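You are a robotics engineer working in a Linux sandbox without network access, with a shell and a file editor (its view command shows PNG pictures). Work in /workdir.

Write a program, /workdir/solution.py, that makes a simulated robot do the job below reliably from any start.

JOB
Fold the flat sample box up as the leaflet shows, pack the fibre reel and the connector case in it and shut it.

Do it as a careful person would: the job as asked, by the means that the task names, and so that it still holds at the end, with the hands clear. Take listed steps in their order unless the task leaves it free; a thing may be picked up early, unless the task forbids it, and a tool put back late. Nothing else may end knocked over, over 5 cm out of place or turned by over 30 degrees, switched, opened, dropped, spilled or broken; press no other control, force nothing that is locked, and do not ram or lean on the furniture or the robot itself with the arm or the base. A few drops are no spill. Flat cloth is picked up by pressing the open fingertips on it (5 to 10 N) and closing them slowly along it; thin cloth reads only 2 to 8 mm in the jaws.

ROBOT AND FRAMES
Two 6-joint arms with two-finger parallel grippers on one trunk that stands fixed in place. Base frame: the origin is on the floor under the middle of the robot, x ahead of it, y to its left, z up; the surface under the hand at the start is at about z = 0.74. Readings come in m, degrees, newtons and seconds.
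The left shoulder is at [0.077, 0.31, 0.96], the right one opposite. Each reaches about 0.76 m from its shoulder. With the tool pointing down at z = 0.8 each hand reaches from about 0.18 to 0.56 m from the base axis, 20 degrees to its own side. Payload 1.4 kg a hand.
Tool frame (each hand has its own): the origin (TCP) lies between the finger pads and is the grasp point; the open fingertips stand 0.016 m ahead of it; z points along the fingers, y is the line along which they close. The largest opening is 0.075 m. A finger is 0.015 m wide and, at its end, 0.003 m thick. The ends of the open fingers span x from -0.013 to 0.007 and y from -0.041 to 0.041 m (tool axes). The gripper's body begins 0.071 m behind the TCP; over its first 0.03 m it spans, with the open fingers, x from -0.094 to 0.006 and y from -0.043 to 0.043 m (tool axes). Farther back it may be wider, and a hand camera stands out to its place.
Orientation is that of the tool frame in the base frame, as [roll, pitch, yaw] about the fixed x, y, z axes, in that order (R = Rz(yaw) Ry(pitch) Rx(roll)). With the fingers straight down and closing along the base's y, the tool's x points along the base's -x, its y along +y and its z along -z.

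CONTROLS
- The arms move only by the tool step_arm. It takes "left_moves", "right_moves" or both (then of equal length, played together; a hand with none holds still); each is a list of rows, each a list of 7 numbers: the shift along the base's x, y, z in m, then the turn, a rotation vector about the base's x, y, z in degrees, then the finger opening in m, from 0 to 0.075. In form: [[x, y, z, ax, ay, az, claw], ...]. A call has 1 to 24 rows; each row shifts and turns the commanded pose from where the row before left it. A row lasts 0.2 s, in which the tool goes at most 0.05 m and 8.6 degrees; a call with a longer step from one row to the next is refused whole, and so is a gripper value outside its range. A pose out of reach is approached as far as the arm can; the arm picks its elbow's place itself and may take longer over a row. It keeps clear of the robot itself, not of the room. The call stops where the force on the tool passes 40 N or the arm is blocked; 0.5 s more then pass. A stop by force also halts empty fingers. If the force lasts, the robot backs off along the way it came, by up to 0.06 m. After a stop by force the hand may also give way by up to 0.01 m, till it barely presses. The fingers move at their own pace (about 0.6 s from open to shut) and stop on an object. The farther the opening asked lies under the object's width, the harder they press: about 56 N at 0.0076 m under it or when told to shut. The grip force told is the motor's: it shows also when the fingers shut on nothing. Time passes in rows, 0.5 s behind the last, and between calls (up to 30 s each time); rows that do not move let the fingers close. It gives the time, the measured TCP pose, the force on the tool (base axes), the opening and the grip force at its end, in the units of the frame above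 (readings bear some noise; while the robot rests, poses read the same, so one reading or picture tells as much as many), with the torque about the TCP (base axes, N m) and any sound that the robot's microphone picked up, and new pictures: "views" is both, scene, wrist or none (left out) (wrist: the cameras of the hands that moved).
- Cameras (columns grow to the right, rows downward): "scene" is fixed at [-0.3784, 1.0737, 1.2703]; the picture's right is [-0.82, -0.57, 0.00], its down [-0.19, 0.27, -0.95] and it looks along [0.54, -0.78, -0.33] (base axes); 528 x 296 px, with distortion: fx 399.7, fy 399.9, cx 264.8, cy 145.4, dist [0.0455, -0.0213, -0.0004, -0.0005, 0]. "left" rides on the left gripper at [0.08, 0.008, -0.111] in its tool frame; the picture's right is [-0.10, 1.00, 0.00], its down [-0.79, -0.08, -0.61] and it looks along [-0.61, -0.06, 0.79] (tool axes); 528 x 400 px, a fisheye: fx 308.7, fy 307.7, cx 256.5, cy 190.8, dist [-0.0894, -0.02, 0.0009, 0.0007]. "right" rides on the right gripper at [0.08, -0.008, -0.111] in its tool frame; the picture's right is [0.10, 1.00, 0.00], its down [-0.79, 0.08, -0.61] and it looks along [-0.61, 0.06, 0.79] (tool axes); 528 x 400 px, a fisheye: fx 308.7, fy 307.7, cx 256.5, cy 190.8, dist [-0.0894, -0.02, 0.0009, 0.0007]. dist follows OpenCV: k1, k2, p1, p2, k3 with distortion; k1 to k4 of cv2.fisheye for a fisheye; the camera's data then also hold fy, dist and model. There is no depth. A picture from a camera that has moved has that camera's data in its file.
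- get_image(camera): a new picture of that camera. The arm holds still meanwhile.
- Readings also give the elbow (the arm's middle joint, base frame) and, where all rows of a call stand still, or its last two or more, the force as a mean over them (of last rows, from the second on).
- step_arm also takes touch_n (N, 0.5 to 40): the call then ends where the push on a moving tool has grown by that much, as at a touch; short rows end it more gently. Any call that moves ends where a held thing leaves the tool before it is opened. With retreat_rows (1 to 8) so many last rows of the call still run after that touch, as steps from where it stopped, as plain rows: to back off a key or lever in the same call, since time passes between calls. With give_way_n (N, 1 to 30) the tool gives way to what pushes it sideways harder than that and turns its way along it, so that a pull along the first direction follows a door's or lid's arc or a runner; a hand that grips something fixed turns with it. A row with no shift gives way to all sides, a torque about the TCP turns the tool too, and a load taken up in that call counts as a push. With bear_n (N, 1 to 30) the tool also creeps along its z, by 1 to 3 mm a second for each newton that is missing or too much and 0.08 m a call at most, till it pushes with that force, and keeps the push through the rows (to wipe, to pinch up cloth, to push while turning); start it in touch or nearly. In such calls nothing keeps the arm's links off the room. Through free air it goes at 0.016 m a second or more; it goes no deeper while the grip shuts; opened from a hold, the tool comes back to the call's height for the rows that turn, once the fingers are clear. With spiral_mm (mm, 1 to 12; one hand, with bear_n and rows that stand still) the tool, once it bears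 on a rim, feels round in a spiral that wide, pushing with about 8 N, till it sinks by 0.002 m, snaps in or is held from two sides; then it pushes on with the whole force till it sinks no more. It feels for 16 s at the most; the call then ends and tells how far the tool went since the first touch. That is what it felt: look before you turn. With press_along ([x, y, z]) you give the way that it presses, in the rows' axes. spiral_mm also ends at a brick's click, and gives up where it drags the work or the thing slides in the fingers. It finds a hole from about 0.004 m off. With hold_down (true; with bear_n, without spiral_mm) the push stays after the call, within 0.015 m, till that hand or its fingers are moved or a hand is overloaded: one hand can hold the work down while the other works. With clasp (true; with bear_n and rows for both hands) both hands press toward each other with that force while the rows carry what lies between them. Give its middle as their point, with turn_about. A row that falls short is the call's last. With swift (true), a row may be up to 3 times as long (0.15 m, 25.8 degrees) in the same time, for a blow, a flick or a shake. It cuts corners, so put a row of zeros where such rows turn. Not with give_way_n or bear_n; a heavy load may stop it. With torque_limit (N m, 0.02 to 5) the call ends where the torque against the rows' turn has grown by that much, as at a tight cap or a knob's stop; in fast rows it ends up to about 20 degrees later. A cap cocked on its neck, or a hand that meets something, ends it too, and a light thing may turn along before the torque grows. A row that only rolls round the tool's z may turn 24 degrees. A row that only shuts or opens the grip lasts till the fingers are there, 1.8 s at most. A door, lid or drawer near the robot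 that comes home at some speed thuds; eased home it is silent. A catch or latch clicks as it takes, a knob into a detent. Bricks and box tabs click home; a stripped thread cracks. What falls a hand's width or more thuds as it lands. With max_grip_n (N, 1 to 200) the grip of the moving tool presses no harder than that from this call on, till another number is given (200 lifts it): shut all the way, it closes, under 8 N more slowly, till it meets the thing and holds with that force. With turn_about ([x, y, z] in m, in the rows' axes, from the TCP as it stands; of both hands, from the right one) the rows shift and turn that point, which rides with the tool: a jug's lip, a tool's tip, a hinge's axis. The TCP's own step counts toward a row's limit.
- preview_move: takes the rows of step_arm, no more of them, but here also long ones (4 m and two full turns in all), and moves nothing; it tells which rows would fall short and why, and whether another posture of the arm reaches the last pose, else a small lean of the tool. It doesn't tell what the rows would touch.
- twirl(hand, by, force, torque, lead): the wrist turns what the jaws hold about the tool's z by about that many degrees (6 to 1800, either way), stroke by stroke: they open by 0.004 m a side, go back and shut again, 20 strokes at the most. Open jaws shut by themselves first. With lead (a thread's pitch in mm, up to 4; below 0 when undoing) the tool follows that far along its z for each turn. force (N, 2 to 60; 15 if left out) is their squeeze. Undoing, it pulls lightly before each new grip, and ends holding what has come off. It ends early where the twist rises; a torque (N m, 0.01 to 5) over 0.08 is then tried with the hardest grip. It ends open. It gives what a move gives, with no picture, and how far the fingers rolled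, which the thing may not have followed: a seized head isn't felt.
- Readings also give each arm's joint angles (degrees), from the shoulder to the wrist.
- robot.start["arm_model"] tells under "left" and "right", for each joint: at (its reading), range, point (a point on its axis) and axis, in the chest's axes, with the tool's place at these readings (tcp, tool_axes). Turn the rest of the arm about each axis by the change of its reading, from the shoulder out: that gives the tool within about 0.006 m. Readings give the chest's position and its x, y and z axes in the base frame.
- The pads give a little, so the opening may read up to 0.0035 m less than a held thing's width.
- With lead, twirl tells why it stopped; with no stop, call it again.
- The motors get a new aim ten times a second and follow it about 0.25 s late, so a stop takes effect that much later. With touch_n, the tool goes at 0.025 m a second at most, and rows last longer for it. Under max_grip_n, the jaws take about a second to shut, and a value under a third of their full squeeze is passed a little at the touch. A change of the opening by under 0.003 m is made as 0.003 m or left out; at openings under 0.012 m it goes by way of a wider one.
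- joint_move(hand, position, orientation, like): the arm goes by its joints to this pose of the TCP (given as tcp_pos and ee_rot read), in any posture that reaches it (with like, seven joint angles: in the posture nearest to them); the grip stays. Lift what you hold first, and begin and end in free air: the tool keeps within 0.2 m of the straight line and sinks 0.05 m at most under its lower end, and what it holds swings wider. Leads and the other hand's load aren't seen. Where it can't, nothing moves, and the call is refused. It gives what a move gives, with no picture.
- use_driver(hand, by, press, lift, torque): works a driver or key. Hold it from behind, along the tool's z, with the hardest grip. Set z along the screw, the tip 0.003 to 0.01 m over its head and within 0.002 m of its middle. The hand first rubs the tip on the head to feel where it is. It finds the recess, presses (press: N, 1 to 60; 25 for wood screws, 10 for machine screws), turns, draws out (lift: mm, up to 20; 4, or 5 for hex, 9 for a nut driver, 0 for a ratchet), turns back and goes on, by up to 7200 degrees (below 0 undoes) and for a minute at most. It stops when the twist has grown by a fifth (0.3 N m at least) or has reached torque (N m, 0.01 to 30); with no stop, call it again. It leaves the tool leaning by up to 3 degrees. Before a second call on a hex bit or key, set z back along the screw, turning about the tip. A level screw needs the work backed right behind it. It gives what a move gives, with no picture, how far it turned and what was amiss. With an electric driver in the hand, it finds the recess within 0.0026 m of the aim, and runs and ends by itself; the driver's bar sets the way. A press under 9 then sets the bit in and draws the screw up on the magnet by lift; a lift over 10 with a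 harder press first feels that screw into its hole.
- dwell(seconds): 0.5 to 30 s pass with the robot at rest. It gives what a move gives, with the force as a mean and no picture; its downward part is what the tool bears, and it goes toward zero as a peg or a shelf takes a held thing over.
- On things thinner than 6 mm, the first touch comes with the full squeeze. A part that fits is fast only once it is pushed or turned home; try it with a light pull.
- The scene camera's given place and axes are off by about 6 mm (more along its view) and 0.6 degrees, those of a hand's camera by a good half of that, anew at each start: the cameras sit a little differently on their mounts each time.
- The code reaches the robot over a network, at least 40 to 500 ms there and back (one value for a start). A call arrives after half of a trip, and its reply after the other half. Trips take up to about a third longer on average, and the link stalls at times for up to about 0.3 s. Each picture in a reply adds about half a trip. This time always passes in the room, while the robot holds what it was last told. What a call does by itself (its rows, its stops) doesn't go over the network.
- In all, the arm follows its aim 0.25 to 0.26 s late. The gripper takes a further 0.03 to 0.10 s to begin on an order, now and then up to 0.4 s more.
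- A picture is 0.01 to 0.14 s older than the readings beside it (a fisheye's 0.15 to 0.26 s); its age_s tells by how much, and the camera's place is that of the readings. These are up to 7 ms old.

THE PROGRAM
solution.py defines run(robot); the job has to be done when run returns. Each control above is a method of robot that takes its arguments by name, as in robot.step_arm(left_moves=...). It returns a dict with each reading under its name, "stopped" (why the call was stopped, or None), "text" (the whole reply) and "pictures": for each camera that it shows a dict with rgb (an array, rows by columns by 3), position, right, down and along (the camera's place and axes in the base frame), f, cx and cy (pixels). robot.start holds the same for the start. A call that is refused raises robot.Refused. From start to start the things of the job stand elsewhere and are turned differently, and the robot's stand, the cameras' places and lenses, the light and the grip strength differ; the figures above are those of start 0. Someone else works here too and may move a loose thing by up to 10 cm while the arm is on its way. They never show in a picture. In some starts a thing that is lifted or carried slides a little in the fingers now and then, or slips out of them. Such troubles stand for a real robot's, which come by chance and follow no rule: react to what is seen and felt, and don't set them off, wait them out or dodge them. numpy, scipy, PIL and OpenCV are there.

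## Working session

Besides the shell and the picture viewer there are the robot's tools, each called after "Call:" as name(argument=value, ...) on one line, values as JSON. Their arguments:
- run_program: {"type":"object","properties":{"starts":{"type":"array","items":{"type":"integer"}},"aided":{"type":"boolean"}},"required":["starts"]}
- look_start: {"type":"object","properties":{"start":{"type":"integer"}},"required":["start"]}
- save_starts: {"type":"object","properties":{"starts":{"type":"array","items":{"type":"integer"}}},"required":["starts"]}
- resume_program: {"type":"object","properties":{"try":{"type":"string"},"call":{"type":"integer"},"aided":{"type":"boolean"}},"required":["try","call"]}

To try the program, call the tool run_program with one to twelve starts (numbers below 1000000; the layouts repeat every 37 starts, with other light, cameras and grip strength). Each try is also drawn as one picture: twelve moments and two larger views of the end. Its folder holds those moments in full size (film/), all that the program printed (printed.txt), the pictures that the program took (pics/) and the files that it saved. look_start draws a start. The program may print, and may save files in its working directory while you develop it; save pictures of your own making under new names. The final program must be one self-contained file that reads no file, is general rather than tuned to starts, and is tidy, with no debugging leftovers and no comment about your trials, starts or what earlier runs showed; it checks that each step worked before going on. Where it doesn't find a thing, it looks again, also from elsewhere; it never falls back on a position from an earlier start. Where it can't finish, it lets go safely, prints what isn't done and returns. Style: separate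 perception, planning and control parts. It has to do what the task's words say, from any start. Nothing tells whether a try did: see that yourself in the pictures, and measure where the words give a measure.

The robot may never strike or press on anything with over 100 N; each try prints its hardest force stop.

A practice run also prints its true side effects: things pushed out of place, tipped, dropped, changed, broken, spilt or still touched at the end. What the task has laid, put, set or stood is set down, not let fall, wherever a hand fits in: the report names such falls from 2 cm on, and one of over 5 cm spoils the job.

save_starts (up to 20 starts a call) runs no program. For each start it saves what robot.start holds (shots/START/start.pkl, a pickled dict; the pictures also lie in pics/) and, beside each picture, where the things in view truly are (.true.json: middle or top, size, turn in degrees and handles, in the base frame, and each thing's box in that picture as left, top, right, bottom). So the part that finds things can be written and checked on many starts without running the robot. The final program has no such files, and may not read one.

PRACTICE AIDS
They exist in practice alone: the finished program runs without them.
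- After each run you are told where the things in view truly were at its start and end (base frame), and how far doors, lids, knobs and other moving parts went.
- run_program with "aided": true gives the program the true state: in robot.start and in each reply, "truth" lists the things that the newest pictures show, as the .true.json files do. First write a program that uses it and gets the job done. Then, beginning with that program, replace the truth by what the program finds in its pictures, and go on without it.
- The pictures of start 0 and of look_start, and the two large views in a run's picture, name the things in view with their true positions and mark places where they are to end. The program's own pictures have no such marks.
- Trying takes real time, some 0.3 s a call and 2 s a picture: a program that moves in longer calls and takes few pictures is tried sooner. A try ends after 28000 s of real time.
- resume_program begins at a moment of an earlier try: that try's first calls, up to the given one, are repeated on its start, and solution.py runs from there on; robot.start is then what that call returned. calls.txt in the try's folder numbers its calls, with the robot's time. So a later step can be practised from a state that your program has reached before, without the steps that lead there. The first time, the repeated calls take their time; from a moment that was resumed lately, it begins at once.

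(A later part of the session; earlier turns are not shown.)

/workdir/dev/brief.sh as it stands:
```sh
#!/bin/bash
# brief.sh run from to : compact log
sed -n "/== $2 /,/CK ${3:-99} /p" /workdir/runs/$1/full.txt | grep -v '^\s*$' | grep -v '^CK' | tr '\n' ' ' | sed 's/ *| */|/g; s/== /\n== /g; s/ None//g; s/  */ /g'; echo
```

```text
truly, parts that move: flat sample box right side turns from 90 (shut) to 0 (open) degrees: 0 at the start, 0 to 159.7 on the way, 91.6 at the end; flat sample box right back ear turns from 90 (shut) to 0 (open) degrees: 0 at the start, -75.6 to 172 on the way, 94.7 at the end; flat sample box right front ear turns from 90 (shut) to 0 (open) degrees: -0 at the start, -75.6 to 164.8 on the way, 89.6 at the end; flat sample box right lid wing turns from 90 (shut) to 0 (open) degrees: 0 at the start, -0.1 to 172 on the way, 96.9 at the end; flat sample box back wall turns from 90 (shut) to 0 (open) degrees: -0 at the start, -4.3 to 90.9 on the way, 87.6 at the end; flat sample box front wall turns from 90 (shut) to 0 (open) degrees: -0 at the start, -0.5 to 90.6 on the way, 89.4 at the end; flat sample box wall top turns from 90 (shut) to 0 (open) degrees: -0 at the start, -0.2 to 97.5 on the way, 81.5 at the end; flat sample box inner wall turns from 90 (shut) to 0 (open) degrees: 0 at the start, 0 to 106.7 on the way, 97.4 at the end
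15:775 bad 4 real 2313 cpu 190

[783] end fr=89 rim=82 in=97 bk=88 lid=93 flap=86 sL=92 feL=90 beL=95 wL=97 sR=92 feR=90 beR=95 wR=97 [0.403 0.016] -0.1 tilt 0

start 68: the program ran to its end; ended at 1919 s after 776 calls; force stops 0; side effects: none; picture: runs/095_start68/film.png
truly, at the start (base frame, m): flat sample box middle [0.422, 0.212, 0.741], turned 139.0 degrees; fibre reel middle [0.422, -0.097, 0.753], turned -85.0 degrees; flat sample box inside top [0.421, 0.21, 0.743], turned 139.0 degrees; connector case middle [0.536, -0.194, 0.752], turned -62.0 degrees; flat sample box back wall middle [0.357, 0.138, 0.741], turned to -0.0 degrees (shut 90.0, open 0.0); flat sample box right back ear middle [0.276, 0.209, 0.741], turned to 0.0 degrees (shut 90.0, open 0.0); flat sample box right lid wing middle [0.22, 0.13, 0.741], turned to 0.0 degrees (shut 90.0, open 0.0); flat sample box lid middle [0.296, 0.068, 0.741], turned to 0.0 degrees (shut 90.0, open 0.0); flat sample box right side middle [0.34, 0.283, 0.741], turned to 0.0 degrees (shut 90.0, open 0.0); flat sample box left back ear middle [0.439, 0.067, 0.741], turned to 0.0 degrees (shut 90.0, open 0.0); flat sample box lid flap middle [0.237, 0.001, 0.741], turned to 0.0 degrees (shut 90.0, open 0.0); flat sample box left lid wing middle [0.368, 0.001, 0.741], turned to 0.0 degrees (shut 90.0, open 0.0); flat sample box left side middle [0.503, 0.14, 0.741], turned to 0.0 degrees (shut 90.0, open 0.0); flat sample box front wall middle [0.486, 0.286, 0.741], turned to -0.0 degrees (shut 90.0, open 0.0); flat sample box right front ear middle [0.406, 0.358, 0.741], turned to -0.0 degrees (shut 90.0, open 0.0); flat sample box wall top middle [0.503, 0.304, 0.741], turned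 to -0.0 degrees (shut 90.0, open 0.0)
truly, at the end (base frame, m): flat sample box middle [0.358, -0.024, 0.741], turned 180.0 degrees; fibre reel middle [0.466, 0.075, 0.753], turned 27.0 degrees; flat sample box inside top [0.358, -0.025, 0.743], turned 180.0 degrees; connector case middle [0.359, -0.05, 0.755], turned 1.0 degrees; flat sample box back wall middle [0.357, -0.101, 0.763], turned to 87.2 degrees (shut 90.0, open 0.0); flat sample box right back ear middle [0.296, -0.096, 0.762], turned to 90.9 degrees (shut 90.0, open 0.0); flat sample box left back ear middle [0.42, -0.097, 0.763], turned to 89.9 degrees (shut 90.0, open 0.0); flat sample box wall top middle [0.358, 0.05, 0.785], turned to 80.1 degrees (shut 90.0, open 0.0); flat sample box front wall middle [0.358, 0.053, 0.763], turned to 89.4 degrees (shut 90.0, open 0.0); flat sample box inner wall middle [0.358, 0.046, 0.765], turned to 98.8 degrees (shut 90.0, open 0.0); flat sample box lid middle [0.358, -0.031, 0.784], turned to 93.4 degrees (shut 90.0, open 0.0); flat sample box lid flap middle [0.358, 0.042, 0.766], turned to 86.2 degrees (shut 90.0, open 0.0); flat sample box right lid wing middle [0.278, -0.028, 0.768], turned to 97.1 degrees (shut 90.0, open 0.0); flat sample box right side middle [0.272, -0.023, 0.763], turned to 91.6 degrees (shut 90.0, open 0.0); flat sample box left lid wing middle [0.438, -0.028, 0.768], turned to 97.9 degrees (shut 90.0, open 0.0); flat sample box left side middle [0.444, -0.024, 0.763], turned to 90.0 degrees (shut 90.0, open 0.0)
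truly, parts that move: flat sample box back wall turns from 90 (shut) to 0 (open) degrees: -0 at the start, -2.8 to 90.7 on the way, 87.2 at the end; flat sample box right back ear turns from 90 (shut) to 0 (open) degrees: 0 at the start, -76 to 171.4 on the way, 90.9 at the end; flat sample box right lid wing turns from 90 (shut) to 0 (open) degrees: 0 at the start, 0 to 172 on the way, 97.1 at the end; flat sample box lid turns from 90 (shut) to 0 (open) degrees: 0 at the start, 0 to 94.6 on the way, 93.4 at the end; flat sample box right side turns from 90 (shut) to 0 (open) degrees: 0 at the start, 0 to 159.9 on the way, 91.6 at the end; flat sample box left back ear turns from 90 (shut) to 0 (open) degrees: 0 at the start, -77.3 to 167.8 on the way, 89.9 at the end; flat sample box lid flap turns from 90 (shut) to 0 (open) degrees: 0 at the start, 0 to 129.2 on the way, 86.2 at the end; flat sample box left lid wing turns from 90 (shut) to 0 (open) degrees: 0 at the start, 0 to 172 on the way, 97.9 at the end
15:768 bad 0 real 2435 cpu 225

[776] end fr=89 rim=80 in=99 bk=87 lid=93 flap=86 sL=90 feL=90 beL=90 wL=98 sR=92 feR=90 beR=91 wR=97 [ 0.358 -0.024] 179.9 tilt 0

start 72: the program ran to its end; ended at 1717 s after 706 calls; force stops 2, the hardest at 40 N; side effects: none; picture: runs/095_start72/film.png
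truly, at the start (base frame, m): flat sample box middle [0.498, 0.102, 0.741], turned 39.0 degrees; fibre reel middle [0.425, -0.276, 0.753], turned 146.0 degrees; flat sample box inside top [0.497, 0.103, 0.743], turned 39.0 degrees; connector case middle [0.497, -0.159, 0.752], turned 32.0 degrees; flat sample box lid flap middle [0.323, 0.321, 0.741], turned to 0.0 degrees (shut 90.0, open 0.0); flat sample box left front ear middle [0.476, -0.044, 0.741], turned to -0.0 degrees (shut 90.0, open 0.0); flat sample box right lid wing middle [0.454, 0.315, 0.741], turned to 0.0 degrees (shut 90.0, open 0.0); flat sample box lid middle [0.379, 0.251, 0.741], turned to 0.0 degrees (shut 90.0, open 0.0); flat sample box left side middle [0.413, 0.034, 0.741], turned to 0.0 degrees (shut 90.0, open 0.0); flat sample box right back ear middle [0.521, 0.245, 0.741], turned to 0.0 degrees (shut 90.0, open 0.0); flat sample box left lid wing middle [0.3, 0.192, 0.741], turned to 0.0 degrees (shut 90.0, open 0.0); flat sample box inner wall middle [0.59, -0.014, 0.741], turned to 0.0 degrees (shut 90.0, open 0.0); flat sample box wall top middle [0.575, 0.006, 0.741], turned to -0.0 degrees (shut 90.0, open 0.0); flat sample box left back ear middle [0.353, 0.111, 0.741], turned to 0.0 degrees (shut 90.0, open 0.0); flat sample box front wall middle [0.559, 0.025, 0.741], turned to -0.0 degrees (shut 90.0, open 0.0); flat sample box back wall middle [0.437, 0.179, 0.741], turned to -0.0 degrees (shut 90.0, open 0.0)
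truly, at the end (base frame, m): flat sample box wall top middle [0.438, -0.116, 0.785], turned to 79.8 degrees (shut 90.0, open 0.0); flat sample box front wall middle [0.439, -0.119, 0.763], turned to 89.4 degrees (shut 90.0, open 0.0); flat sample box inner wall middle [0.436, -0.113, 0.765], turned to 99.1 degrees (shut 90.0, open 0.0); flat sample box lid flap middle [0.435, -0.109, 0.766], turned to 86.8 degrees (shut 90.0, open 0.0); flat sample box left side middle [0.332, -0.077, 0.763], turned to 91.6 degrees (shut 90.0, open 0.0); flat sample box left lid wing middle [0.335, -0.071, 0.768], turned to 93.5 degrees (shut 90.0, open 0.0); flat sample box lid middle [0.41, -0.041, 0.784], turned to 92.8 degrees (shut 90.0, open 0.0); flat sample box back wall middle [0.385, 0.026, 0.763], turned to 87.5 degrees (shut 90.0, open 0.0); flat sample box right lid wing middle [0.485, -0.016, 0.768], turned to 98.7 degrees (shut 90.0, open 0.0)
truly, parts that move: flat sample box lid flap turns from 90 (shut) to 0 (open) degrees: 0 at the start, 0 to 129.4 on the way, 86.8 at the end; flat sample box left front ear turns from 90 (shut) to 0 (open) degrees: -0 at the start, -78.9 to 171.9 on the way, 89.6 at the end; flat sample box right lid wing turns from 90 (shut) to 0 (open) degrees: 0 at the start, 0 to 172 on the way, 98.7 at the end; flat sample box lid turns from 90 (shut) to 0 (open) degrees: 0 at the start, 0 to 92.8 on the way, 92.8 at the end; flat sample box left side turns from 90 (shut) to 0 (open) degrees: 0 at the start, 0 to 161 on the way, 91.6 at the end; flat sample box right back ear turns from 90 (shut) to 0 (open) degrees: 0 at the start, -76.6 to 172 on the way, 93.9 at the end; flat sample box left lid wing turns from 90 (shut) to 0 (open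) degrees: 0 at the start, 0 to 166.5 on the way, 93.5 at the end; flat sample box inner wall turns from 90 (shut) to 0 (open) degrees: 0 at the start, 0 to 109.3 on the way, 99.1 at the end
15:698 bad 2 real 2064 cpu 133

[706] end fr=89 rim=80 in=99 bk=88 lid=93 flap=87 sL=92 feL=90 beL=94 wL=94 sR=91 feR=90 beR=94 wR=99 [ 0.412 -0.047] 20.4 tilt 0

start 4: the program ran to its end; ended at 1814 s after 760 calls; force stops 1, the hardest at 40 N; side effects: none; picture: runs/095_start4/film.png
truly, at the start (base frame, m): flat sample box middle [0.47, 0.18, 0.741], turned -160.0 degrees; fibre reel middle [0.541, -0.356, 0.753], turned -136.0 degrees; flat sample box inside top [0.47, 0.178, 0.743], turned -160.0 degrees; connector case middle [0.535, -0.167, 0.752], turned -164.0 degrees; flat sample box right side middle [0.368, 0.142, 0.741], turned to 0.0 degrees (shut 90.0, open 0.0); flat sample box right front ear middle [0.334, 0.237, 0.741], turned to -0.0 degrees (shut 90.0, open 0.0); flat sample box right back ear middle [0.402, 0.051, 0.741], turned to 0.0 degrees (shut 90.0, open 0.0); flat sample box front wall middle [0.436, 0.272, 0.741], turned to -0.0 degrees (shut 90.0, open 0.0); flat sample box wall top middle [0.427, 0.295, 0.741], turned to -0.0 degrees (shut 90.0, open 0.0); flat sample box inner wall middle [0.419, 0.318, 0.741], turned to 0.0 degrees (shut 90.0, open 0.0); flat sample box back wall middle [0.503, 0.087, 0.741], turned to -0.0 degrees (shut 90.0, open 0.0); flat sample box right lid wing middle [0.444, -0.036, 0.741], turned to 0.0 degrees (shut 90.0, open 0.0); flat sample box lid middle [0.535, 0.0, 0.741], turned to 0.0 degrees (shut 90.0, open 0.0); flat sample box left side middle [0.571, 0.217, 0.741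], turned to 0.0 degrees (shut 90.0, open 0.0); flat sample box left front ear middle [0.536, 0.311, 0.741], turned to -0.0 degrees (shut 90.0, open 0.0); flat sample box left back ear middle [0.604, 0.125, 0.741], turned to 0.0 degrees (shut 90.0, open 0.0)
truly, at the end (base frame, m): flat sample box middle [0.397, -0.013, 0.741], turned -180.0 degrees; fibre reel middle [0.399, 0.01, 0.756], turned -46.0 degrees; flat sample box inside top [0.397, -0.015, 0.743], turned -180.0 degrees; connector case middle [0.397, -0.045, 0.755], turned -1.0 degrees; flat sample box right back ear middle [0.335, -0.085, 0.762], turned to 93.7 degrees (shut 90.0, open 0.0); flat sample box back wall middle [0.397, -0.09, 0.763], turned to 87.5 degrees (shut 90.0, open 0.0); flat sample box wall top middle [0.397, 0.061, 0.785], turned to 82.6 degrees (shut 90.0, open 0.0); flat sample box front wall middle [0.397, 0.064, 0.763], turned to 89.4 degrees (shut 90.0, open 0.0); flat sample box left back ear middle [0.459, -0.085, 0.763], turned to 92.8 degrees (shut 90.0, open 0.0); flat sample box inner wall middle [0.397, 0.057, 0.764], turned to 96.4 degrees (shut 90.0, open 0.0); flat sample box lid flap middle [0.397, 0.052, 0.764], turned to 85.9 degrees (shut 90.0, open 0.0); flat sample box right lid wing middle [0.317, -0.017, 0.767], turned to 97.2 degrees (shut 90.0, open 0.0); flat sample box lid middle [0.397, -0.02, 0.783], turned to 93.8 degrees (shut 90.0, open 0.0); flat sample box right side middle [0.311, -0.013, 0.763], turned to 91.6 degrees (shut 90.0, open 0.0); flat sample box left lid wing middle [0.477, -0.017, 0.767], turned to 95.3 degrees (shut 90.0, open 0.0)
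truly, parts that move: flat sample box right side turns from 90 (shut) to 0 (open) degrees: 0 at the start, 0 to 159.2 on the way, 91.6 at the end; flat sample box right front ear turns from 90 (shut) to 0 (open) degrees: -0 at the start, -74.1 to 159.8 on the way, 89.6 at the end; flat sample box right back ear turns from 90 (shut) to 0 (open) degrees: 0 at the start, -74 to 172 on the way, 93.7 at the end; flat sample box front wall turns from 90 (shut) to 0 (open) degrees: -0 at the start, -0.4 to 90.6 on the way, 89.4 at the end; flat sample box wall top turns from 90 (shut) to 0 (open) degrees: -0 at the start, -0 to 98.1 on the way, 82.6 at the end; flat sample box inner wall turns from 90 (shut) to 0 (open) degrees: 0 at the start, 0 to 99.1 on the way, 96.4 at the end; flat sample box back wall turns from 90 (shut) to 0 (open) degrees: -0 at the start, -2.8 to 90.8 on the way, 87.5 at the end; flat sample box right lid wing turns from 90 (shut) to 0 (open) degrees: 0 at the start, 0 to 172 on the way, 97.2 at the end
15:752 bad 2 real 2203 cpu 166

[760] end fr=89 rim=83 in=96 bk=88 lid=94 flap=86 sL=90 feL=90 beL=93 wL=95 sR=92 feR=90 beR=94 wR=97 [ 0.397 -0.013] 180.0 tilt 0

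start 6: the program ran to its end; ended at 2005 s after 783 calls; force stops 0; side effects: none; picture: runs/095_start6/film.png
truly, at the start (base frame, m): flat sample box middle [0.424, 0.292, 0.741], turned -171.0 degrees; fibre reel middle [0.384, -0.272, 0.753], turned -32.0 degrees; flat sample box inside top [0.425, 0.29, 0.743], turned -171.0 degrees; connector case middle [0.349, -0.132, 0.752], turned 103.0 degrees; flat sample box right side middle [0.318, 0.275, 0.741], turned to 0.0 degrees (shut 90.0, open 0.0); flat sample box right back ear middle [0.333, 0.178, 0.741], turned to 0.0 degrees (shut 90.0, open 0.0); flat sample box right front ear middle [0.302, 0.374, 0.741], turned to -0.0 degrees (shut 90.0, open 0.0); flat sample box back wall middle [0.44, 0.195, 0.741], turned to -0.0 degrees (shut 90.0, open 0.0); flat sample box front wall middle [0.409, 0.389, 0.741], turned to -0.0 degrees (shut 90.0, open 0.0); flat sample box right lid wing middle [0.358, 0.085, 0.741], turned to 0.0 degrees (shut 90.0, open 0.0); flat sample box wall top middle [0.405, 0.413, 0.741], turned to -0.0 degrees (shut 90.0, open 0.0); flat sample box inner wall middle [0.401, 0.437, 0.741], turned to 0.0 degrees (shut 90.0, open 0.0); flat sample box lid middle [0.454, 0.103, 0.741], turned to 0.0 degrees (shut 90.0, open 0.0); flat sample box lid flap middle [0.468, 0.015, 0.741], turned to 0.0 degrees (shut 90.0, open 0.0); flat sample box left side middle [0.531, 0.308, 0.741], turned to 0.0 degrees (shut 90.0, open 0.0); flat sample box left back ear middle [0.546, 0.212, 0.741], turned to 0.0 degrees (shut 90.0, open 0.0)
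truly, at the end (base frame, m): flat sample box middle [0.372, 0.055, 0.741], turned 180.0 degrees; fibre reel middle [0.373, 0.085, 0.756], turned 177.0 degrees; flat sample box inside top [0.372, 0.054, 0.743], turned 180.0 degrees; connector case middle [0.367, 0.022, 0.755], turned 179.0 degrees; flat sample box wall top middle [0.372, 0.129, 0.785], turned to 79.3 degrees (shut 90.0, open 0.0); flat sample box front wall middle [0.372, 0.132, 0.763], turned to 89.4 degrees (shut 90.0, open 0.0); flat sample box inner wall middle [0.372, 0.125, 0.765], turned to 99.6 degrees (shut 90.0, open 0.0); flat sample box lid flap middle [0.372, 0.121, 0.764], turned to 85.7 degrees (shut 90.0, open 0.0); flat sample box right side middle [0.286, 0.056, 0.763], turned to 91.8 degrees (shut 90.0, open 0.0); flat sample box right lid wing middle [0.292, 0.051, 0.767], turned to 97.0 degrees (shut 90.0, open 0.0); flat sample box lid middle [0.372, 0.049, 0.783], turned to 93.9 degrees (shut 90.0, open 0.0); flat sample box left side middle [0.458, 0.055, 0.763], turned to 91.0 degrees (shut 90.0, open 0.0); flat sample box back wall middle [0.371, -0.022, 0.763], turned to 87.4 degrees (shut 90.0, open 0.0); flat sample box right back ear middle [0.31, -0.016, 0.762], turned to 92.3 degrees (shut 90.0, open 0.0); flat sample box left back ear middle [0.433, -0.017, 0.762], turned to 91.8 degrees (shut 90.0, open 0.0)
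truly, parts that move: flat sample box right side turns from 90 (shut) to 0 (open) degrees: 0 at the start, 0 to 159.9 on the way, 91.8 at the end; flat sample box right back ear turns from 90 (shut) to 0 (open) degrees: 0 at the start, -76 to 172 on the way, 92.3 at the end; flat sample box right front ear turns from 90 (shut) to 0 (open) degrees: -0 at the start, -76.1 to 162.3 on the way, 89.6 at the end; flat sample box back wall turns from 90 (shut) to 0 (open) degrees: -0 at the start, -2 to 90.7 on the way, 87.4 at the end; flat sample box front wall turns from 90 (shut) to 0 (open) degrees: -0 at the start, -1.3 to 90.8 on the way, 89.4 at the end; flat sample box right lid wing turns from 90 (shut) to 0 (open) degrees: 0 at the start, 0 to 172 on the way, 97 at the end; flat sample box wall top turns from 90 (shut) to 0 (open) degrees: -0 at the start, -0.1 to 97.8 on the way, 79.3 at the end; flat sample box inner wall turns from 90 (shut) to 0 (open) degrees: 0 at the start, 0 to 109.6 on the way, 99.6 at the end
15:775 bad 0 real 2467 cpu 223

[783] end fr=89 rim=79 in=100 bk=87 lid=94 flap=86 sL=91 feL=90 beL=92 wL=97 sR=92 feR=90 beR=92 wR=97 [0.372 0.055] 179.9 tilt 0

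start 8: the program ran to its end; ended at 1841 s after 672 calls; force stops 1, the hardest at 40 N; side effects: none; picture: runs/095_start8/film.png
truly, at the start (base frame, m): flat sample box middle [0.47, 0.066, 0.741], turned 24.0 degrees; fibre reel middle [0.591, -0.227, 0.753], turned 53.0 degrees; flat sample box inside top [0.469, 0.068, 0.743], turned 24.0 degrees; connector case middle [0.377, -0.294, 0.752], turned 60.0 degrees; flat sample box left front ear middle [0.411, -0.069, 0.741], turned to -0.0 degrees (shut 90.0, open 0.0); flat sample box lid flap middle [0.357, 0.322, 0.741], turned to 0.0 degrees (shut 90.0, open 0.0); flat sample box left side middle [0.371, 0.023, 0.741], turned to 0.0 degrees (shut 90.0, open 0.0); flat sample box inner wall middle [0.529, -0.069, 0.741], turned to 0.0 degrees (shut 90.0, open 0.0); flat sample box wall top middle [0.519, -0.047, 0.741], turned to -0.0 degrees (shut 90.0, open 0.0); flat sample box lid middle [0.393, 0.241, 0.741], turned to 0.0 degrees (shut 90.0, open 0.0); flat sample box left lid wing middle [0.301, 0.204, 0.741], turned to 0.0 degrees (shut 90.0, open 0.0); flat sample box front wall middle [0.509, -0.024, 0.741], turned to -0.0 degrees (shut 90.0, open 0.0); flat sample box right lid wing middle [0.481, 0.283, 0.741], turned to 0.0 degrees (shut 90.0, open 0.0); flat sample box left back ear middle [0.332, 0.112, 0.741], turned to 0.0 degrees (shut 90.0, open 0.0); flat sample box back wall middle [0.43, 0.156, 0.741], turned to -0.0 degrees (shut 90.0, open 0.0); flat sample box right back ear middle [0.529, 0.199, 0.741], turned to 0.0 degrees (shut 90.0, open 0.0)
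truly, at the end (base frame, m): flat sample box inside top [0.404, -0.038, 0.743], turned 22.0 degrees; flat sample box wall top middle [0.432, -0.108, 0.785], turned to 79.3 degrees (shut 90.0, open 0.0); flat sample box front wall middle [0.433, -0.111, 0.763], turned to 89.4 degrees (shut 90.0, open 0.0); flat sample box inner wall middle [0.431, -0.105, 0.765], turned to 99.6 degrees (shut 90.0, open 0.0); flat sample box lid flap middle [0.429, -0.101, 0.766], turned to 86.4 degrees (shut 90.0, open 0.0); flat sample box left side middle [0.325, -0.072, 0.763], turned to 91.6 degrees (shut 90.0, open 0.0); flat sample box left lid wing middle [0.329, -0.066, 0.767], turned to 96.8 degrees (shut 90.0, open 0.0); flat sample box lid middle [0.403, -0.034, 0.784], turned to 93.2 degrees (shut 90.0, open 0.0); flat sample box back wall middle [0.376, 0.032, 0.763], turned to 87.5 degrees (shut 90.0, open 0.0)
truly, parts that move: flat sample box left front ear turns from 90 (shut) to 0 (open) degrees: -0 at the start, -64.3 to 165.6 on the way, 89.6 at the end; flat sample box lid flap turns from 90 (shut) to 0 (open) degrees: 0 at the start, 0 to 125.1 on the way, 86.4 at the end; flat sample box left side turns from 90 (shut) to 0 (open) degrees: 0 at the start, 0 to 158.1 on the way, 91.6 at the end; flat sample box inner wall turns from 90 (shut) to 0 (open) degrees: 0 at the start, 0 to 109.5 on the way, 99.6 at the end; flat sample box wall top turns from 90 (shut) to 0 (open) degrees: -0 at the start, -0.1 to 97.8 on the way, 79.3 at the end; flat sample box lid turns from 90 (shut) to 0 (open) degrees: 0 at the start, 0 to 93.2 on the way, 93.2 at the end; flat sample box left lid wing turns from 90 (shut) to 0 (open) degrees: 0 at the start, 0 to 168.6 on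 the way, 96.8 at the end; flat sample box front wall turns from 90 (shut) to 0 (open) degrees: -0 at the start, -0.7 to 90.6 on the way, 89.4 at the end
15:664 bad 1 real 2138 cpu 124

[672] end fr=89 rim=79 in=100 bk=88 lid=93 flap=86 sL=92 feL=90 beL=94 wL=97 sR=92 feR=90 beR=94 wR=99 [ 0.405 -0.04 ] 21.7 tilt 0

start 11: the program ran to its end; ended at 1890 s after 784 calls; force stops 0; side effects: none; picture: runs/095_start11/film.png
truly, at the start (base frame, m): flat sample box middle [0.418, 0.159, 0.741], turned 161.0 degrees; fibre reel middle [0.397, -0.221, 0.753], turned -33.0 degrees; flat sample box inside top [0.418, 0.158, 0.743], turned 161.0 degrees; connector case middle [0.546, -0.152, 0.752], turned -68.0 degrees; flat sample box right back ear middle [0.284, 0.103, 0.741], turned to 0.0 degrees (shut 90.0, open 0.0); flat sample box back wall middle [0.386, 0.067, 0.741], turned to -0.0 degrees (shut 90.0, open 0.0); flat sample box right side middle [0.317, 0.195, 0.741], turned to 0.0 degrees (shut 90.0, open 0.0); flat sample box right lid wing middle [0.261, 0.009, 0.741], turned to 0.0 degrees (shut 90.0, open 0.0); flat sample box lid middle [0.355, -0.021, 0.741], turned to 0.0 degrees (shut 90.0, open 0.0); flat sample box lid flap middle [0.325, -0.104, 0.741], turned to 0.0 degrees (shut 90.0, open 0.0); flat sample box left back ear middle [0.488, 0.031, 0.741], turned to 0.0 degrees (shut 90.0, open 0.0); flat sample box right front ear middle [0.35, 0.29, 0.741], turned to -0.0 degrees (shut 90.0, open 0.0); flat sample box front wall middle [0.451, 0.252, 0.741], turned to -0.0 degrees (shut 90.0, open 0.0); flat sample box left side middle [0.52, 0.123, 0.741], turned to 0.0 degrees (shut 90.0, open 0.0); flat sample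 box left lid wing middle [0.446, -0.056, 0.741], turned to 0.0 degrees (shut 90.0, open 0.0); flat sample box wall top middle [0.46, 0.276, 0.741], turned to -0.0 degrees (shut 90.0, open 0.0)
truly, at the end (base frame, m): flat sample box middle [0.379, 0.057, 0.741], turned -180.0 degrees; fibre reel middle [0.382, 0.082, 0.756], turned -2.0 degrees; flat sample box inside top [0.379, 0.055, 0.743], turned -180.0 degrees; connector case middle [0.38, 0.028, 0.755], turned 0.0 degrees; flat sample box wall top middle [0.379, 0.131, 0.785], turned to 81.9 degrees (shut 90.0, open 0.0); flat sample box front wall middle [0.379, 0.134, 0.763], turned to 89.4 degrees (shut 90.0, open 0.0); flat sample box inner wall middle [0.379, 0.127, 0.764], turned to 97.1 degrees (shut 90.0, open 0.0); flat sample box lid flap middle [0.379, 0.123, 0.764], turned to 86.4 degrees (shut 90.0, open 0.0); flat sample box right side middle [0.293, 0.056, 0.763], turned to 91.6 degrees (shut 90.0, open 0.0); flat sample box right lid wing middle [0.301, 0.052, 0.767], turned to 102.6 degrees (shut 90.0, open 0.0); flat sample box lid middle [0.379, 0.051, 0.783], turned to 93.4 degrees (shut 90.0, open 0.0); flat sample box back wall middle [0.38, -0.02, 0.763], turned to 87.8 degrees (shut 90.0, open 0.0); flat sample box right back ear middle [0.318, -0.014, 0.762], turned to 96.1 degrees (shut 90.0, open 0.0); flat sample box left lid wing middle [0.459, 0.054, 0.767], turned to 98.0 degrees (shut 90.0, open 0.0); flat sample box left side middle [0.466, 0.058, 0.763], turned to 90.0 degrees (shut 90.0, open 0.0); flat sample box left back ear middle [0.442, -0.014, 0.763], turned to 94.6 degrees (shut 90.0, open 0.0)
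truly, parts that move: flat sample box right back ear turns from 90 (shut) to 0 (open) degrees: 0 at the start, -78.9 to 170.8 on the way, 96.1 at the end; flat sample box back wall turns from 90 (shut) to 0 (open) degrees: -0 at the start, -2.8 to 91 on the way, 87.8 at the end; flat sample box right side turns from 90 (shut) to 0 (open) degrees: 0 at the start, 0 to 161.6 on the way, 91.6 at the end; flat sample box right lid wing turns from 90 (shut) to 0 (open) degrees: 0 at the start, 0 to 172 on the way, 102.6 at the end; flat sample box lid turns from 90 (shut) to 0 (open) degrees: 0 at the start, 0 to 93.4 on the way, 93.4 at the end; flat sample box lid flap turns from 90 (shut) to 0 (open) degrees: 0 at the start, 0 to 125.6 on the way, 86.4 at the end; flat sample box left back ear turns from 90 (shut) to 0 (open) degrees: 0 at the start, -78.3 to 169.9 on the way, 94.6 at the end; flat sample box right front ear turns from 90 (shut) to 0 (open) degrees: -0 at the start, -78.9 to 162.4 on the way, 89.6 at the end
15:776 bad 1 real 2326 cpu 177

[784] end fr=89 rim=82 in=97 bk=88 lid=93 flap=86 sL=90 feL=90 beL=95 wL=98 sR=92 feR=90 beR=96 wR=103 [0.379 0.057] -179.4 tilt 0

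start 13: the program ran to its end; ended at 1874 s after 761 calls; force stops 0; side effects: none; picture: runs/095_start13/film.png
truly, at the start (base frame, m): flat sample box middle [0.391, 0.144, 0.741], turned -164.0 degrees; fibre reel middle [0.428, -0.353, 0.753], turned -46.0 degrees; flat sample box inside top [0.392, 0.142, 0.743], turned -164.0 degrees; connector case middle [0.431, -0.236, 0.752], turned 172.0 degrees; flat sample box right side middle [0.287, 0.113, 0.741], turned to 0.0 degrees (shut 90.0, open 0.0); flat sample box right back ear middle [0.315, 0.02, 0.741], turned to 0.0 degrees (shut 90.0, open 0.0); flat sample box back wall middle [0.419, 0.049, 0.741], turned to -0.0 degrees (shut 90.0, open 0.0); flat sample box right front ear middle [0.259, 0.209, 0.741], turned to -0.0 degrees (shut 90.0, open 0.0); flat sample box front wall middle [0.364, 0.238, 0.741], turned to -0.0 degrees (shut 90.0, open 0.0); flat sample box right lid wing middle [0.351, -0.07, 0.741], turned to 0.0 degrees (shut 90.0, open 0.0); flat sample box lid middle [0.445, -0.04, 0.741], turned to 0.0 degrees (shut 90.0, open 0.0); flat sample box wall top middle [0.357, 0.262, 0.741], turned to -0.0 degrees (shut 90.0, open 0.0); flat sample box left side middle [0.495, 0.174, 0.741], turned to 0.0 degrees (shut 90.0, open 0.0); flat sample box inner wall middle [0.35, 0.285, 0.741], turned to 0.0 degrees (shut 90.0, open 0.0); flat sample box left back ear middle [0.522, 0.08, 0.741], turned to 0.0 degrees (shut 90.0, open 0.0); flat sample box left front ear middle [0.467, 0.27, 0.741], turned to -0.0 degrees (shut 90.0, open 0.0)
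truly, at the end (base frame, m): flat sample box middle [0.373, 0.049, 0.741], turned -180.0 degrees; fibre reel middle [0.374, 0.076, 0.756], turned -14.0 degrees; flat sample box inside top [0.373, 0.047, 0.743], turned -180.0 degrees; connector case middle [0.474, -0.141, 0.752], turned -72.0 degrees; flat sample box wall top middle [0.372, 0.123, 0.785], turned to 81.8 degrees (shut 90.0, open 0.0); flat sample box front wall middle [0.372, 0.126, 0.763], turned to 89.4 degrees (shut 90.0, open 0.0); flat sample box inner wall middle [0.372, 0.119, 0.764], turned to 97.2 degrees (shut 90.0, open 0.0); flat sample box lid flap middle [0.372, 0.115, 0.765], turned to 86.2 degrees (shut 90.0, open 0.0); flat sample box right side middle [0.287, 0.049, 0.763], turned to 91.6 degrees (shut 90.0, open 0.0); flat sample box right lid wing middle [0.292, 0.045, 0.767], turned to 95.9 degrees (shut 90.0, open 0.0); flat sample box lid middle [0.373, 0.042, 0.783], turned to 93.5 degrees (shut 90.0, open 0.0); flat sample box right back ear middle [0.311, -0.022, 0.762], turned to 94.1 degrees (shut 90.0, open 0.0); flat sample box back wall middle [0.373, -0.028, 0.763], turned to 87.6 degrees (shut 90.0, open 0.0); flat sample box left lid wing middle [0.453, 0.045, 0.767], turned to 97.4 degrees (shut 90.0, open 0.0); flat sample box left side middle [0.458, 0.049, 0.763], turned to 91.8 degrees (shut 90.0, open 0.0); flat sample box left back ear middle [0.434, -0.022, 0.762], turned to 94.2 degrees (shut 90.0, open 0.0)
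truly, parts that move: flat sample box right side turns from 90 (shut) to 0 (open) degrees: 0 at the start, 0 to 160.4 on the way, 91.6 at the end; flat sample box right back ear turns from 90 (shut) to 0 (open) degrees: 0 at the start, -77.7 to 168.4 on the way, 94.1 at the end; flat sample box back wall turns from 90 (shut) to 0 (open) degrees: -0 at the start, -2.3 to 90.9 on the way, 87.6 at the end; flat sample box right front ear turns from 90 (shut) to 0 (open) degrees: -0 at the start, -77.8 to 169.6 on the way, 89.6 at the end; flat sample box front wall turns from 90 (shut) to 0 (open) degrees: -0 at the start, -0.4 to 90.9 on the way, 89.4 at the end; flat sample box right lid wing turns from 90 (shut) to 0 (open) degrees: 0 at the start, 0 to 171 on the way, 95.9 at the end; flat sample box lid turns from 90 (shut) to 0 (open) degrees: 0 at the start, 0 to 93.5 on the way, 93.5 at the end; flat sample box wall top turns from 90 (shut) to 0 (open) degrees: -0 at the start, -0.2 to 97.7 on the way, 81.8 at the end
15:753 bad 2 real 2340 cpu 197

[761] end fr=89 rim=82 in=97 bk=88 lid=94 flap=86 sL=92 feL=90 beL=94 wL=97 sR=92 feR=90 beR=94 wR=96 [0.373 0.049] -179.9 tilt 0

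start 15: the program ran to its end; ended at 1757 s after 675 calls; force stops 0; side effects: none; picture: runs/095_start15/film.png
truly, at the start (base frame, m): flat sample box middle [0.373, 0.234, 0.741], turned -33.0 degrees; fibre reel middle [0.236, -0.306, 0.753], turned -123.0 degrees; flat sample box inside top [0.374, 0.236, 0.743], turned -33.0 degrees; connector case middle [0.496, -0.283, 0.752], turned -178.0 degrees; flat sample box wall top middle [0.306, 0.13, 0.741], turned to -0.0 degrees (shut 90.0, open 0.0); flat sample box front wall middle [0.32, 0.151, 0.741], turned to -0.0 degrees (shut 90.0, open 0.0); flat sample box inner wall middle [0.293, 0.11, 0.741], turned to 0.0 degrees (shut 90.0, open 0.0); flat sample box left front ear middle [0.228, 0.208, 0.741], turned to -0.0 degrees (shut 90.0, open 0.0); flat sample box right front ear middle [0.41, 0.092, 0.741], turned to -0.0 degrees (shut 90.0, open 0.0); flat sample box left side middle [0.281, 0.292, 0.741], turned to 0.0 degrees (shut 90.0, open 0.0); flat sample box right side middle [0.464, 0.176, 0.741], turned to 0.0 degrees (shut 90.0, open 0.0); flat sample box back wall middle [0.425, 0.317, 0.741], turned to -0.0 degrees (shut 90.0, open 0.0); flat sample box left back ear middle [0.334, 0.375, 0.741], turned to 0.0 degrees (shut 90.0, open 0.0); flat sample box right back ear middle [0.516, 0.259, 0.741], turned to 0.0 degrees (shut 90.0, open 0.0); flat sample box lid middle [0.475, 0.396, 0.741], turned to 0.0 degrees (shut 90.0, open 0.0); flat sample box left lid wing middle [0.394, 0.451, 0.741], turned to 0.0 degrees (shut 90.0, open 0.0)
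truly, at the end (base frame, m): flat sample box middle [0.404, -0.035, 0.741], turned 22.0 degrees; flat sample box inside top [0.403, -0.033, 0.743], turned 22.0 degrees; flat sample box wall top middle [0.432, -0.103, 0.785], turned to 79.9 degrees (shut 90.0, open 0.0); flat sample box front wall middle [0.433, -0.106, 0.763], turned to 89.4 degrees (shut 90.0, open 0.0); flat sample box inner wall middle [0.43, -0.099, 0.765], turned to 99.0 degrees (shut 90.0, open 0.0); flat sample box lid flap middle [0.429, -0.095, 0.764], turned to 85.7 degrees (shut 90.0, open 0.0); flat sample box left side middle [0.324, -0.067, 0.763], turned to 91.6 degrees (shut 90.0, open 0.0); flat sample box left lid wing middle [0.328, -0.061, 0.766], turned to 97.2 degrees (shut 90.0, open 0.0); flat sample box lid middle [0.401, -0.028, 0.783], turned to 93.9 degrees (shut 90.0, open 0.0); flat sample box back wall middle [0.375, 0.037, 0.763], turned to 87.5 degrees (shut 90.0, open 0.0)
truly, parts that move: flat sample box wall top turns from 90 (shut) to 0 (open) degrees: -0 at the start, -0.1 to 97.3 on the way, 79.9 at the end; flat sample box front wall turns from 90 (shut) to 0 (open) degrees: -0 at the start, -0.7 to 90.7 on the way, 89.4 at the end; flat sample box inner wall turns from 90 (shut) to 0 (open) degrees: 0 at the start, 0 to 109.6 on the way, 99 at the end; flat sample box left front ear turns from 90 (shut) to 0 (open) degrees: -0 at the start, -77.5 to 161.3 on the way, 89.6 at the end; flat sample box right front ear turns from 90 (shut) to 0 (open) degrees: -0 at the start, -77.4 to 155.8 on the way, 89.6 at the end; flat sample box left side turns from 90 (shut) to 0 (open) degrees: 0 at the start, 0 to 160.3 on the way, 91.6 at the end; flat sample box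 right side turns from 90 (shut) to 0 (open) degrees: 0 at the start, 0 to 160.3 on the way, 91.2 at the end; flat sample box back wall turns from 90 (shut) to 0 (open) degrees: -0 at the start, -3.4 to 90.7 on the way, 87.5 at the end
15:667 bad 3 real 2111 cpu 135

[675] end fr=89 rim=80 in=99 bk=88 lid=94 flap=86 sL=92 feL=90 beL=93 wL=97 sR=91 feR=90 beR=93 wR=97 [ 0.404 -0.035] 22.2 tilt 0

start 16: the program ran to its end; ended at 1961 s after 708 calls; force stops 0; side effects: none; picture: runs/095_start16/film.png
truly, at the start (base frame, m): flat sample box middle [0.409, 0.126, 0.741], turned 31.0 degrees; fibre reel middle [0.393, -0.105, 0.753], turned -154.0 degrees; flat sample box inside top [0.408, 0.128, 0.743], turned 31.0 degrees; connector case middle [0.344, -0.224, 0.752], turned 152.0 degrees; flat sample box back wall middle [0.359, 0.211, 0.741], turned to -0.0 degrees (shut 90.0, open 0.0); flat sample box left back ear middle [0.266, 0.155, 0.741], turned to 0.0 degrees (shut 90.0, open 0.0); flat sample box left side middle [0.316, 0.071, 0.741], turned to 0.0 degrees (shut 90.0, open 0.0); flat sample box lid middle [0.311, 0.291, 0.741], turned to -0.0 degrees (shut 90.0, open 0.0); flat sample box right back ear middle [0.452, 0.266, 0.741], turned to 0.0 degrees (shut 90.0, open 0.0); flat sample box right side middle [0.502, 0.182, 0.741], turned to 0.0 degrees (shut 90.0, open 0.0); flat sample box left lid wing middle [0.225, 0.243, 0.741], turned to 0.0 degrees (shut 90.0, open 0.0); flat sample box left front ear middle [0.367, -0.015, 0.741], turned to -0.0 degrees (shut 90.0, open 0.0); flat sample box front wall middle [0.459, 0.042, 0.741], turned to -0.0 degrees (shut 90.0, open 0.0); flat sample box right lid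 wing middle [0.394, 0.344, 0.741], turned to 0.0 degrees (shut 90.0, open 0.0); flat sample box wall top middle [0.472, 0.021, 0.741], turned to -0.0 degrees (shut 90.0, open 0.0); flat sample box lid flap middle [0.266, 0.367, 0.741], turned to 0.0 degrees (shut 90.0, open 0.0)
truly, at the end (base frame, m): flat sample box middle [0.401, -0.043, 0.741], turned 22.0 degrees; flat sample box wall top middle [0.428, -0.111, 0.785], turned to 79.5 degrees (shut 90.0, open 0.0); flat sample box front wall middle [0.429, -0.114, 0.763], turned to 89.4 degrees (shut 90.0, open 0.0); flat sample box inner wall middle [0.426, -0.108, 0.765], turned to 99.4 degrees (shut 90.0, open 0.0); flat sample box lid flap middle [0.425, -0.104, 0.767], turned to 86.9 degrees (shut 90.0, open 0.0); flat sample box left side middle [0.321, -0.075, 0.763], turned to 91.4 degrees (shut 90.0, open 0.0); flat sample box left lid wing middle [0.324, -0.069, 0.768], turned to 95.6 degrees (shut 90.0, open 0.0); flat sample box lid middle [0.398, -0.037, 0.784], turned to 92.7 degrees (shut 90.0, open 0.0); flat sample box back wall middle [0.372, 0.029, 0.763], turned to 87.6 degrees (shut 90.0, open 0.0)
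truly, parts that move: flat sample box back wall turns from 90 (shut) to 0 (open) degrees: -0 at the start, -2.3 to 90.8 on the way, 87.6 at the end; flat sample box left back ear turns from 90 (shut) to 0 (open) degrees: 0 at the start, -77.1 to 170 on the way, 94.5 at the end; flat sample box left side turns from 90 (shut) to 0 (open) degrees: 0 at the start, -0.1 to 160.2 on the way, 91.4 at the end; flat sample box lid turns from 90 (shut) to 0 (open) degrees: -0 at the start, -0 to 92.7 on the way, 92.7 at the end; flat sample box right back ear turns from 90 (shut) to 0 (open) degrees: 0 at the start, -77.9 to 168.8 on the way, 94.3 at the end; flat sample box right side turns from 90 (shut) to 0 (open) degrees: 0 at the start, 0 to 160.4 on the way, 91.1 at the end; flat sample box left lid wing turns from 90 (shut) to 0 (open) degrees: 0 at the start, -7.3 to 168.5 on the way, 95.6 at the end; flat sample box left front ear turns from 90 (shut) to 0 (open) degrees: -0 at the start, -77.2 to 158.9 on the way, 89.6 at the end
15:700 bad 1 real 2297 cpu 141

[708] end fr=89 rim=80 in=99 bk=88 lid=93 flap=87 sL=91 feL=90 beL=94 wL=96 sR=91 feR=90 beR=94 wR=98 [ 0.401 -0.043] 21.7 tilt 0
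```

```bash
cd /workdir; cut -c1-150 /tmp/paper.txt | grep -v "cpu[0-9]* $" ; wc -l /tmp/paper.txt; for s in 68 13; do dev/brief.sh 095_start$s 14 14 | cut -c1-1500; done
```

```text
11: 0.42,0.16,161 e0.29 L0.65,0.13 | 4:m 5:m 6:m 8:m 10:m 11:m 12:m 13:m 14:m-3 15:m | 452c 931s cpu92 high90
12: 0.42,0.02,152 e0.29 L0.66,0.09 | 4:m 5:m 6:m 8:m 10:mm 11:m 12:m 13:m 14:mm 15:m | 460c 938s cpu98 high90
25: 0.41,0.15,-173 e0.28 L0.67,0.17 | 1:mm 4:m 5:m 6:m 7:m 8:m 10:m 11:m 12:m 13:m 14:m-3 15:m | 472c 1001s cpu102 high90
27: 0.49,0.12,164 e0.30 L0.66,0.01 | 4:m 5:m 6:m 8:m 10:m 11:m 12:m 13:m 14:m-3 15:m | 453c 936s cpu76 high90
29: 0.49,0.23,-167 e0.35 L0.72,0.07 | 2:m 4:m 5:m 6:m 8:m 10:m 11:mm 14:mm 15:m | 462c 956s cpu90 high90
30: 0.42,0.35,-178 e0.29 L0.68,0.10 | 2:m 3:m 4:m 5:m 6:m 8:m 10:m 11:m 12:m 13:m 14:m-3 15:m | 467c 986s cpu99 high90
34: 0.41,0.32,-163 e0.28 L0.69,0.23 | 2:m 3:m 4:m 5:m 6:m 7:m 8:m 10:m 11:m 12:m 13:m 14:m-3 15:m | 481c 1018s cpu120 high90
27 /tmp/paper.txt

== 14 packing position 5 Carry:l->[ 0.35 -0.05],112|wall 91|fit 81|[683] fr=89 rim=80 in=99 bk=36 lid=36 flap=69 sR=92 beR=98 wR=97-3 sL=90 beL=92 wL=98 [ 0.345 -0.05 ] 112 err -0,1,0.1 transfer case 12 right [315.5 -60.8] 56|moved [ 1. -1.]|grasp 47|landed [ 3. -3.]|fit 78 78|[702] fr=89 rim=80 in=99 bk=36 lid=36 flap=69 sR=92 beR=98+3 wR=97 sL=90 beL=92 wL=98 [ 0.345 -0.05 ] 112 err -0,1,0.2 transfer reel 10 right [372. -37.7] 56|moved [-3. -5.]|grasp 52|landed [-5. -4.]|fit 79 79|[723] fr=89 rim=80 in=99 bk=48-11 lid=42-8 flap=69 sR=92 beR=98+3 wR=97 sL=90 beL=92 wL=98 [ 0.265 -0.07 ] 99 err -1,1,0.2 

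== 14 packing position 5 Carry:l->[0.38 0.02],113|wall 92|fit 78|[649] fr=89 rim=81 in=98 bk=34 lid=31 flap=64 sR=92 beR=97 wR=96 sL=92 beL=94 wL=98 [0.376 0.018] 112 err -0,1,-0.2 transfer case 12 right [346.7 7. ] 56|moved [3. 0.]|grasp 47|landed [ 0. -4.]|fit 75 75|[669] fr=89 rim=81 in=98 bk=28+4 lid=31-3 flap=64 sR=92 beR=97 wR=96 sL=92 beL=94+3 wL=97 [0.358 0.146] 109 err -1,-5,0.8 position 6 Carry:l->[0.41 0.02],-135|wall 92|fit 65|fit 70|[686] fr=89 rim=82 in=97 bk=33 lid=30 flap=64-3 sR=92 beR=97 wR=96 sL=92 beL=94 wL=97 [0.409 0.013] -136 err -0,-1,-0.1 transfer reel 11 right [388.2 33.2] 90|moved [0. 0.]|grasp 53|landed [-1. 1.]|fit 83 83|[708] fr=89 rim=82 in=97+3 bk=33 lid=30 flap=64 sR=92 beR=97 wR=96 sL=92 beL=94 wL=97 [0.409 0.013] -136 err -1,-0,-0.1 
```

```bash
cd /workdir; grep -n "def find_item" -B2 -A62 src/30_see.py; cat dev/tr.py | head -30
```

```text
223-
224-
225:def find_item(item, pictures, anywhere=False):
226-    """Pose of an item by the colour of its top, near where it was or anywhere, and how well it fits (0 to 1)."""
227-    if item.name == "reel":
228-        angles = np.radians(np.arange(0, 360, 10))
229-        mask, outline, label, yaws = "yellow", 0.0255 * np.c_[np.cos(angles), np.sin(angles)], None, [0]
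230-    else:
231-        outline = item.size[:2] / 2 * np.array([(1, 1), (-1, 1), (-1, -1), (1, -1)])
232-        mask, label, yaws = "blue", 0.68 * outline, np.radians(np.arange(0, 180, 6))
233-    top = item.pose[2, 3] + item.size[2] - 0.002
234-    middle, span = ((0.45, -0.1), 0.55) if anywhere else (item.pose[:2, 3], 0.19)
235-    pose, _ = match_shape(plan_view(pictures, mask, middle, span, 0.003, top), 0.003, outline, yaws, 0.018, label)
236-    yaws = heading(pose) + np.radians(np.arange(-6, 7, 1.5) if len(yaws) > 1 else yaws)
237-    pose, score = match_shape(plan_view(pictures, mask, pose[:2, 3], 0.068, 0.001, top), 0.001, outline, yaws, 0.008, label)
238-    return frame((0, 0, item.pose[2, 3] - TABLE_Z)) @ pose, score
239-
240-
241-def find_leaflet(pictures, near=None):
242-    """Pose of the foot of the leaflet, which leans back and shows ten brown drawings, and how well they fit."""
243-    drawings = [(u, v, 0.045) for v in (0.222, 0.14) for u in (-0.15, -0.05, 0.05, 0.15)] + [(u, 0.055, 0.07) for u in (-0.1, 0.1)]
244-    sheet = np.array([[(u + du * wide, v + dv) for du, dv in ((0, 0), (1, 0.035), (-1, 0.035), (1, -0.035), (-1, -0.035))]
245-                      for u, v, wide in drawings])
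246-    points = np.stack([0.454 * sheet[..., 1], sheet[..., 0], 0.891 * sheet[..., 1]], -1)
247-    middle, spans, step = ((0.65, 0.1), (0.17, 0.4), 0.01) if near is None else (near[:2, 3], (0.07, 0.07), 0.005)
248-    places = np.array(list(product(*(np.arange(m - s, m + s, step) for m, s in zip(middle, spans)), [0])))
249-    maps = [cv2.GaussianBlur(picture.warmth, (0, 0), 0.008 * picture.focal[0] / norm(picture.pose[:2, 3] - middle))
250-            for picture in pictures]
251-    best = (None, -1)
252-    for yaw in np.radians(np.arange(-36, 37, 4)):
253-        scores = 0
254-        for picture, image in zip(pictures, maps):
255-            pixels = picture.pixels(apply(on_table(0, 0, yaw), points) + places[:, None, None])
256-            warmth = picture.sample(image, pixels)
257-            contrast = np.clip(warmth[..., 0] - warmth[..., 1:].mean(-1), 0, 0.2) * (warmth[..., 1:].max(-1) < 0.09)
258-            scores += np.sqrt(contrast * picture.shows(pixels).all(-1)).mean(-1) / len(pictures)
259-        if scores.max() > best[1]:
260-            best = on_table(*places[scores.argmax(), :2], yaw), scores.max()
261-    return best
262-
263-
264-def find_edge(pictures):
265-    """Pose on the table's near edge, x pointing onto the table: the line along which the brightness changes most."""
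266-    across, along = np.arange(0.08, 0.42, 0.003), np.arange(-0.45, 0.45, 0.015)
267-    grid = np.stack(np.meshgrid(across, along, [0], indexing="ij"), -1)[:, :, 0]
268-    best = (None, -1)
269-    clear = [cv2.erode(np.uint8(p.plain & (p.hidden == 0)), np.ones((13, 13))) for p in pictures]
270-    for yaw in np.radians(np.arange(-4, 4.1, 1)):
271-        scores = 0
272-        for picture, free in zip(pictures, clear):
273-            pixels = picture.pixels(apply(on_table(0, 0, yaw), grid))
274-            seen = picture.shows(pixels) & (picture.sample(free, pixels) > 0)
275-            grey = picture.sample(picture.grey, pixels)
276-            rise = (grey[3:-1] - grey[1:-3]) - (grey[4:] - grey[:-4]) / 4
277-            scores += abs((np.clip(rise, -0.04, 0.04) * seen[2:-2]).sum(1))
278-        if scores.max() > best[1]:
279-            best = on_table(0, 0, yaw) @ frame((across[2 + scores.argmax()], 0, 0)), scores.max()
280-    return best
281-
282-
283-def fit_blank(picture, rough):
284-    """Pose of the camera in the flat blank's frame and the root of its information matrix.
285-
286-    Returns None if too little of the blank is seen or it does not fit.
287-    """
"""tr.py RUN from to: truth and tool (model) in the box frame, call by call"""
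import sys,pickle,numpy as np
sys.path.insert(0,'/workdir/dev')
import h as H
from dj import *
log=pickle.load(open(f'/workdir/runs/{sys.argv[1]}/log.pkl','rb'))
class S: truth={};fresh={}
H.SPY=S;prev={}
import glob
off=IDENTITY
for n,name,kw,r,st in log:
    S.fresh={t['name']:t for t in r.get('truth',[])};S.truth.update(S.fresh)
    if 'flat sample box' not in S.truth: continue
    f=tfolds()
    if int(sys.argv[2])<=n<=int(sys.argv[3]) and name!='get_image':
        B=tpose();o=[]
        for h in HANDS:
            if h+'_moves' in kw:
                m=ArmModel(h);m.errors=st[h][2]
                q=np.radians(np.delete(r[h+'_joint angles'],2))-st[h][3]
                o.append(f"{h[0]}{len(kw[h+'_moves'])} {(1000*apply(inv(B)@m.tool(q),(0,0,TIP))).round().astype(int)} F{(B[:3,:3].T@r[h+'_force']).round().astype(int)} w{1000*r[h+'_width']:.0f}")
        print(n,*o,(1000*B[:2,3]).round().astype(int),f"{np.degrees(heading(B)):.0f} t{S.truth['flat sample box']['tilt']:.0f}",*[f'{SHORT[TN[k]]}={v:.0f}' for k,v in f.items() if abs(v-prev.get(k,0))>1.5],r.get('heard') or '',(r.get('stopped') or '')[:40])
        for k,v in f.items():
            if abs(v-prev.get(k,0))>1.5: prev[k]=v
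```

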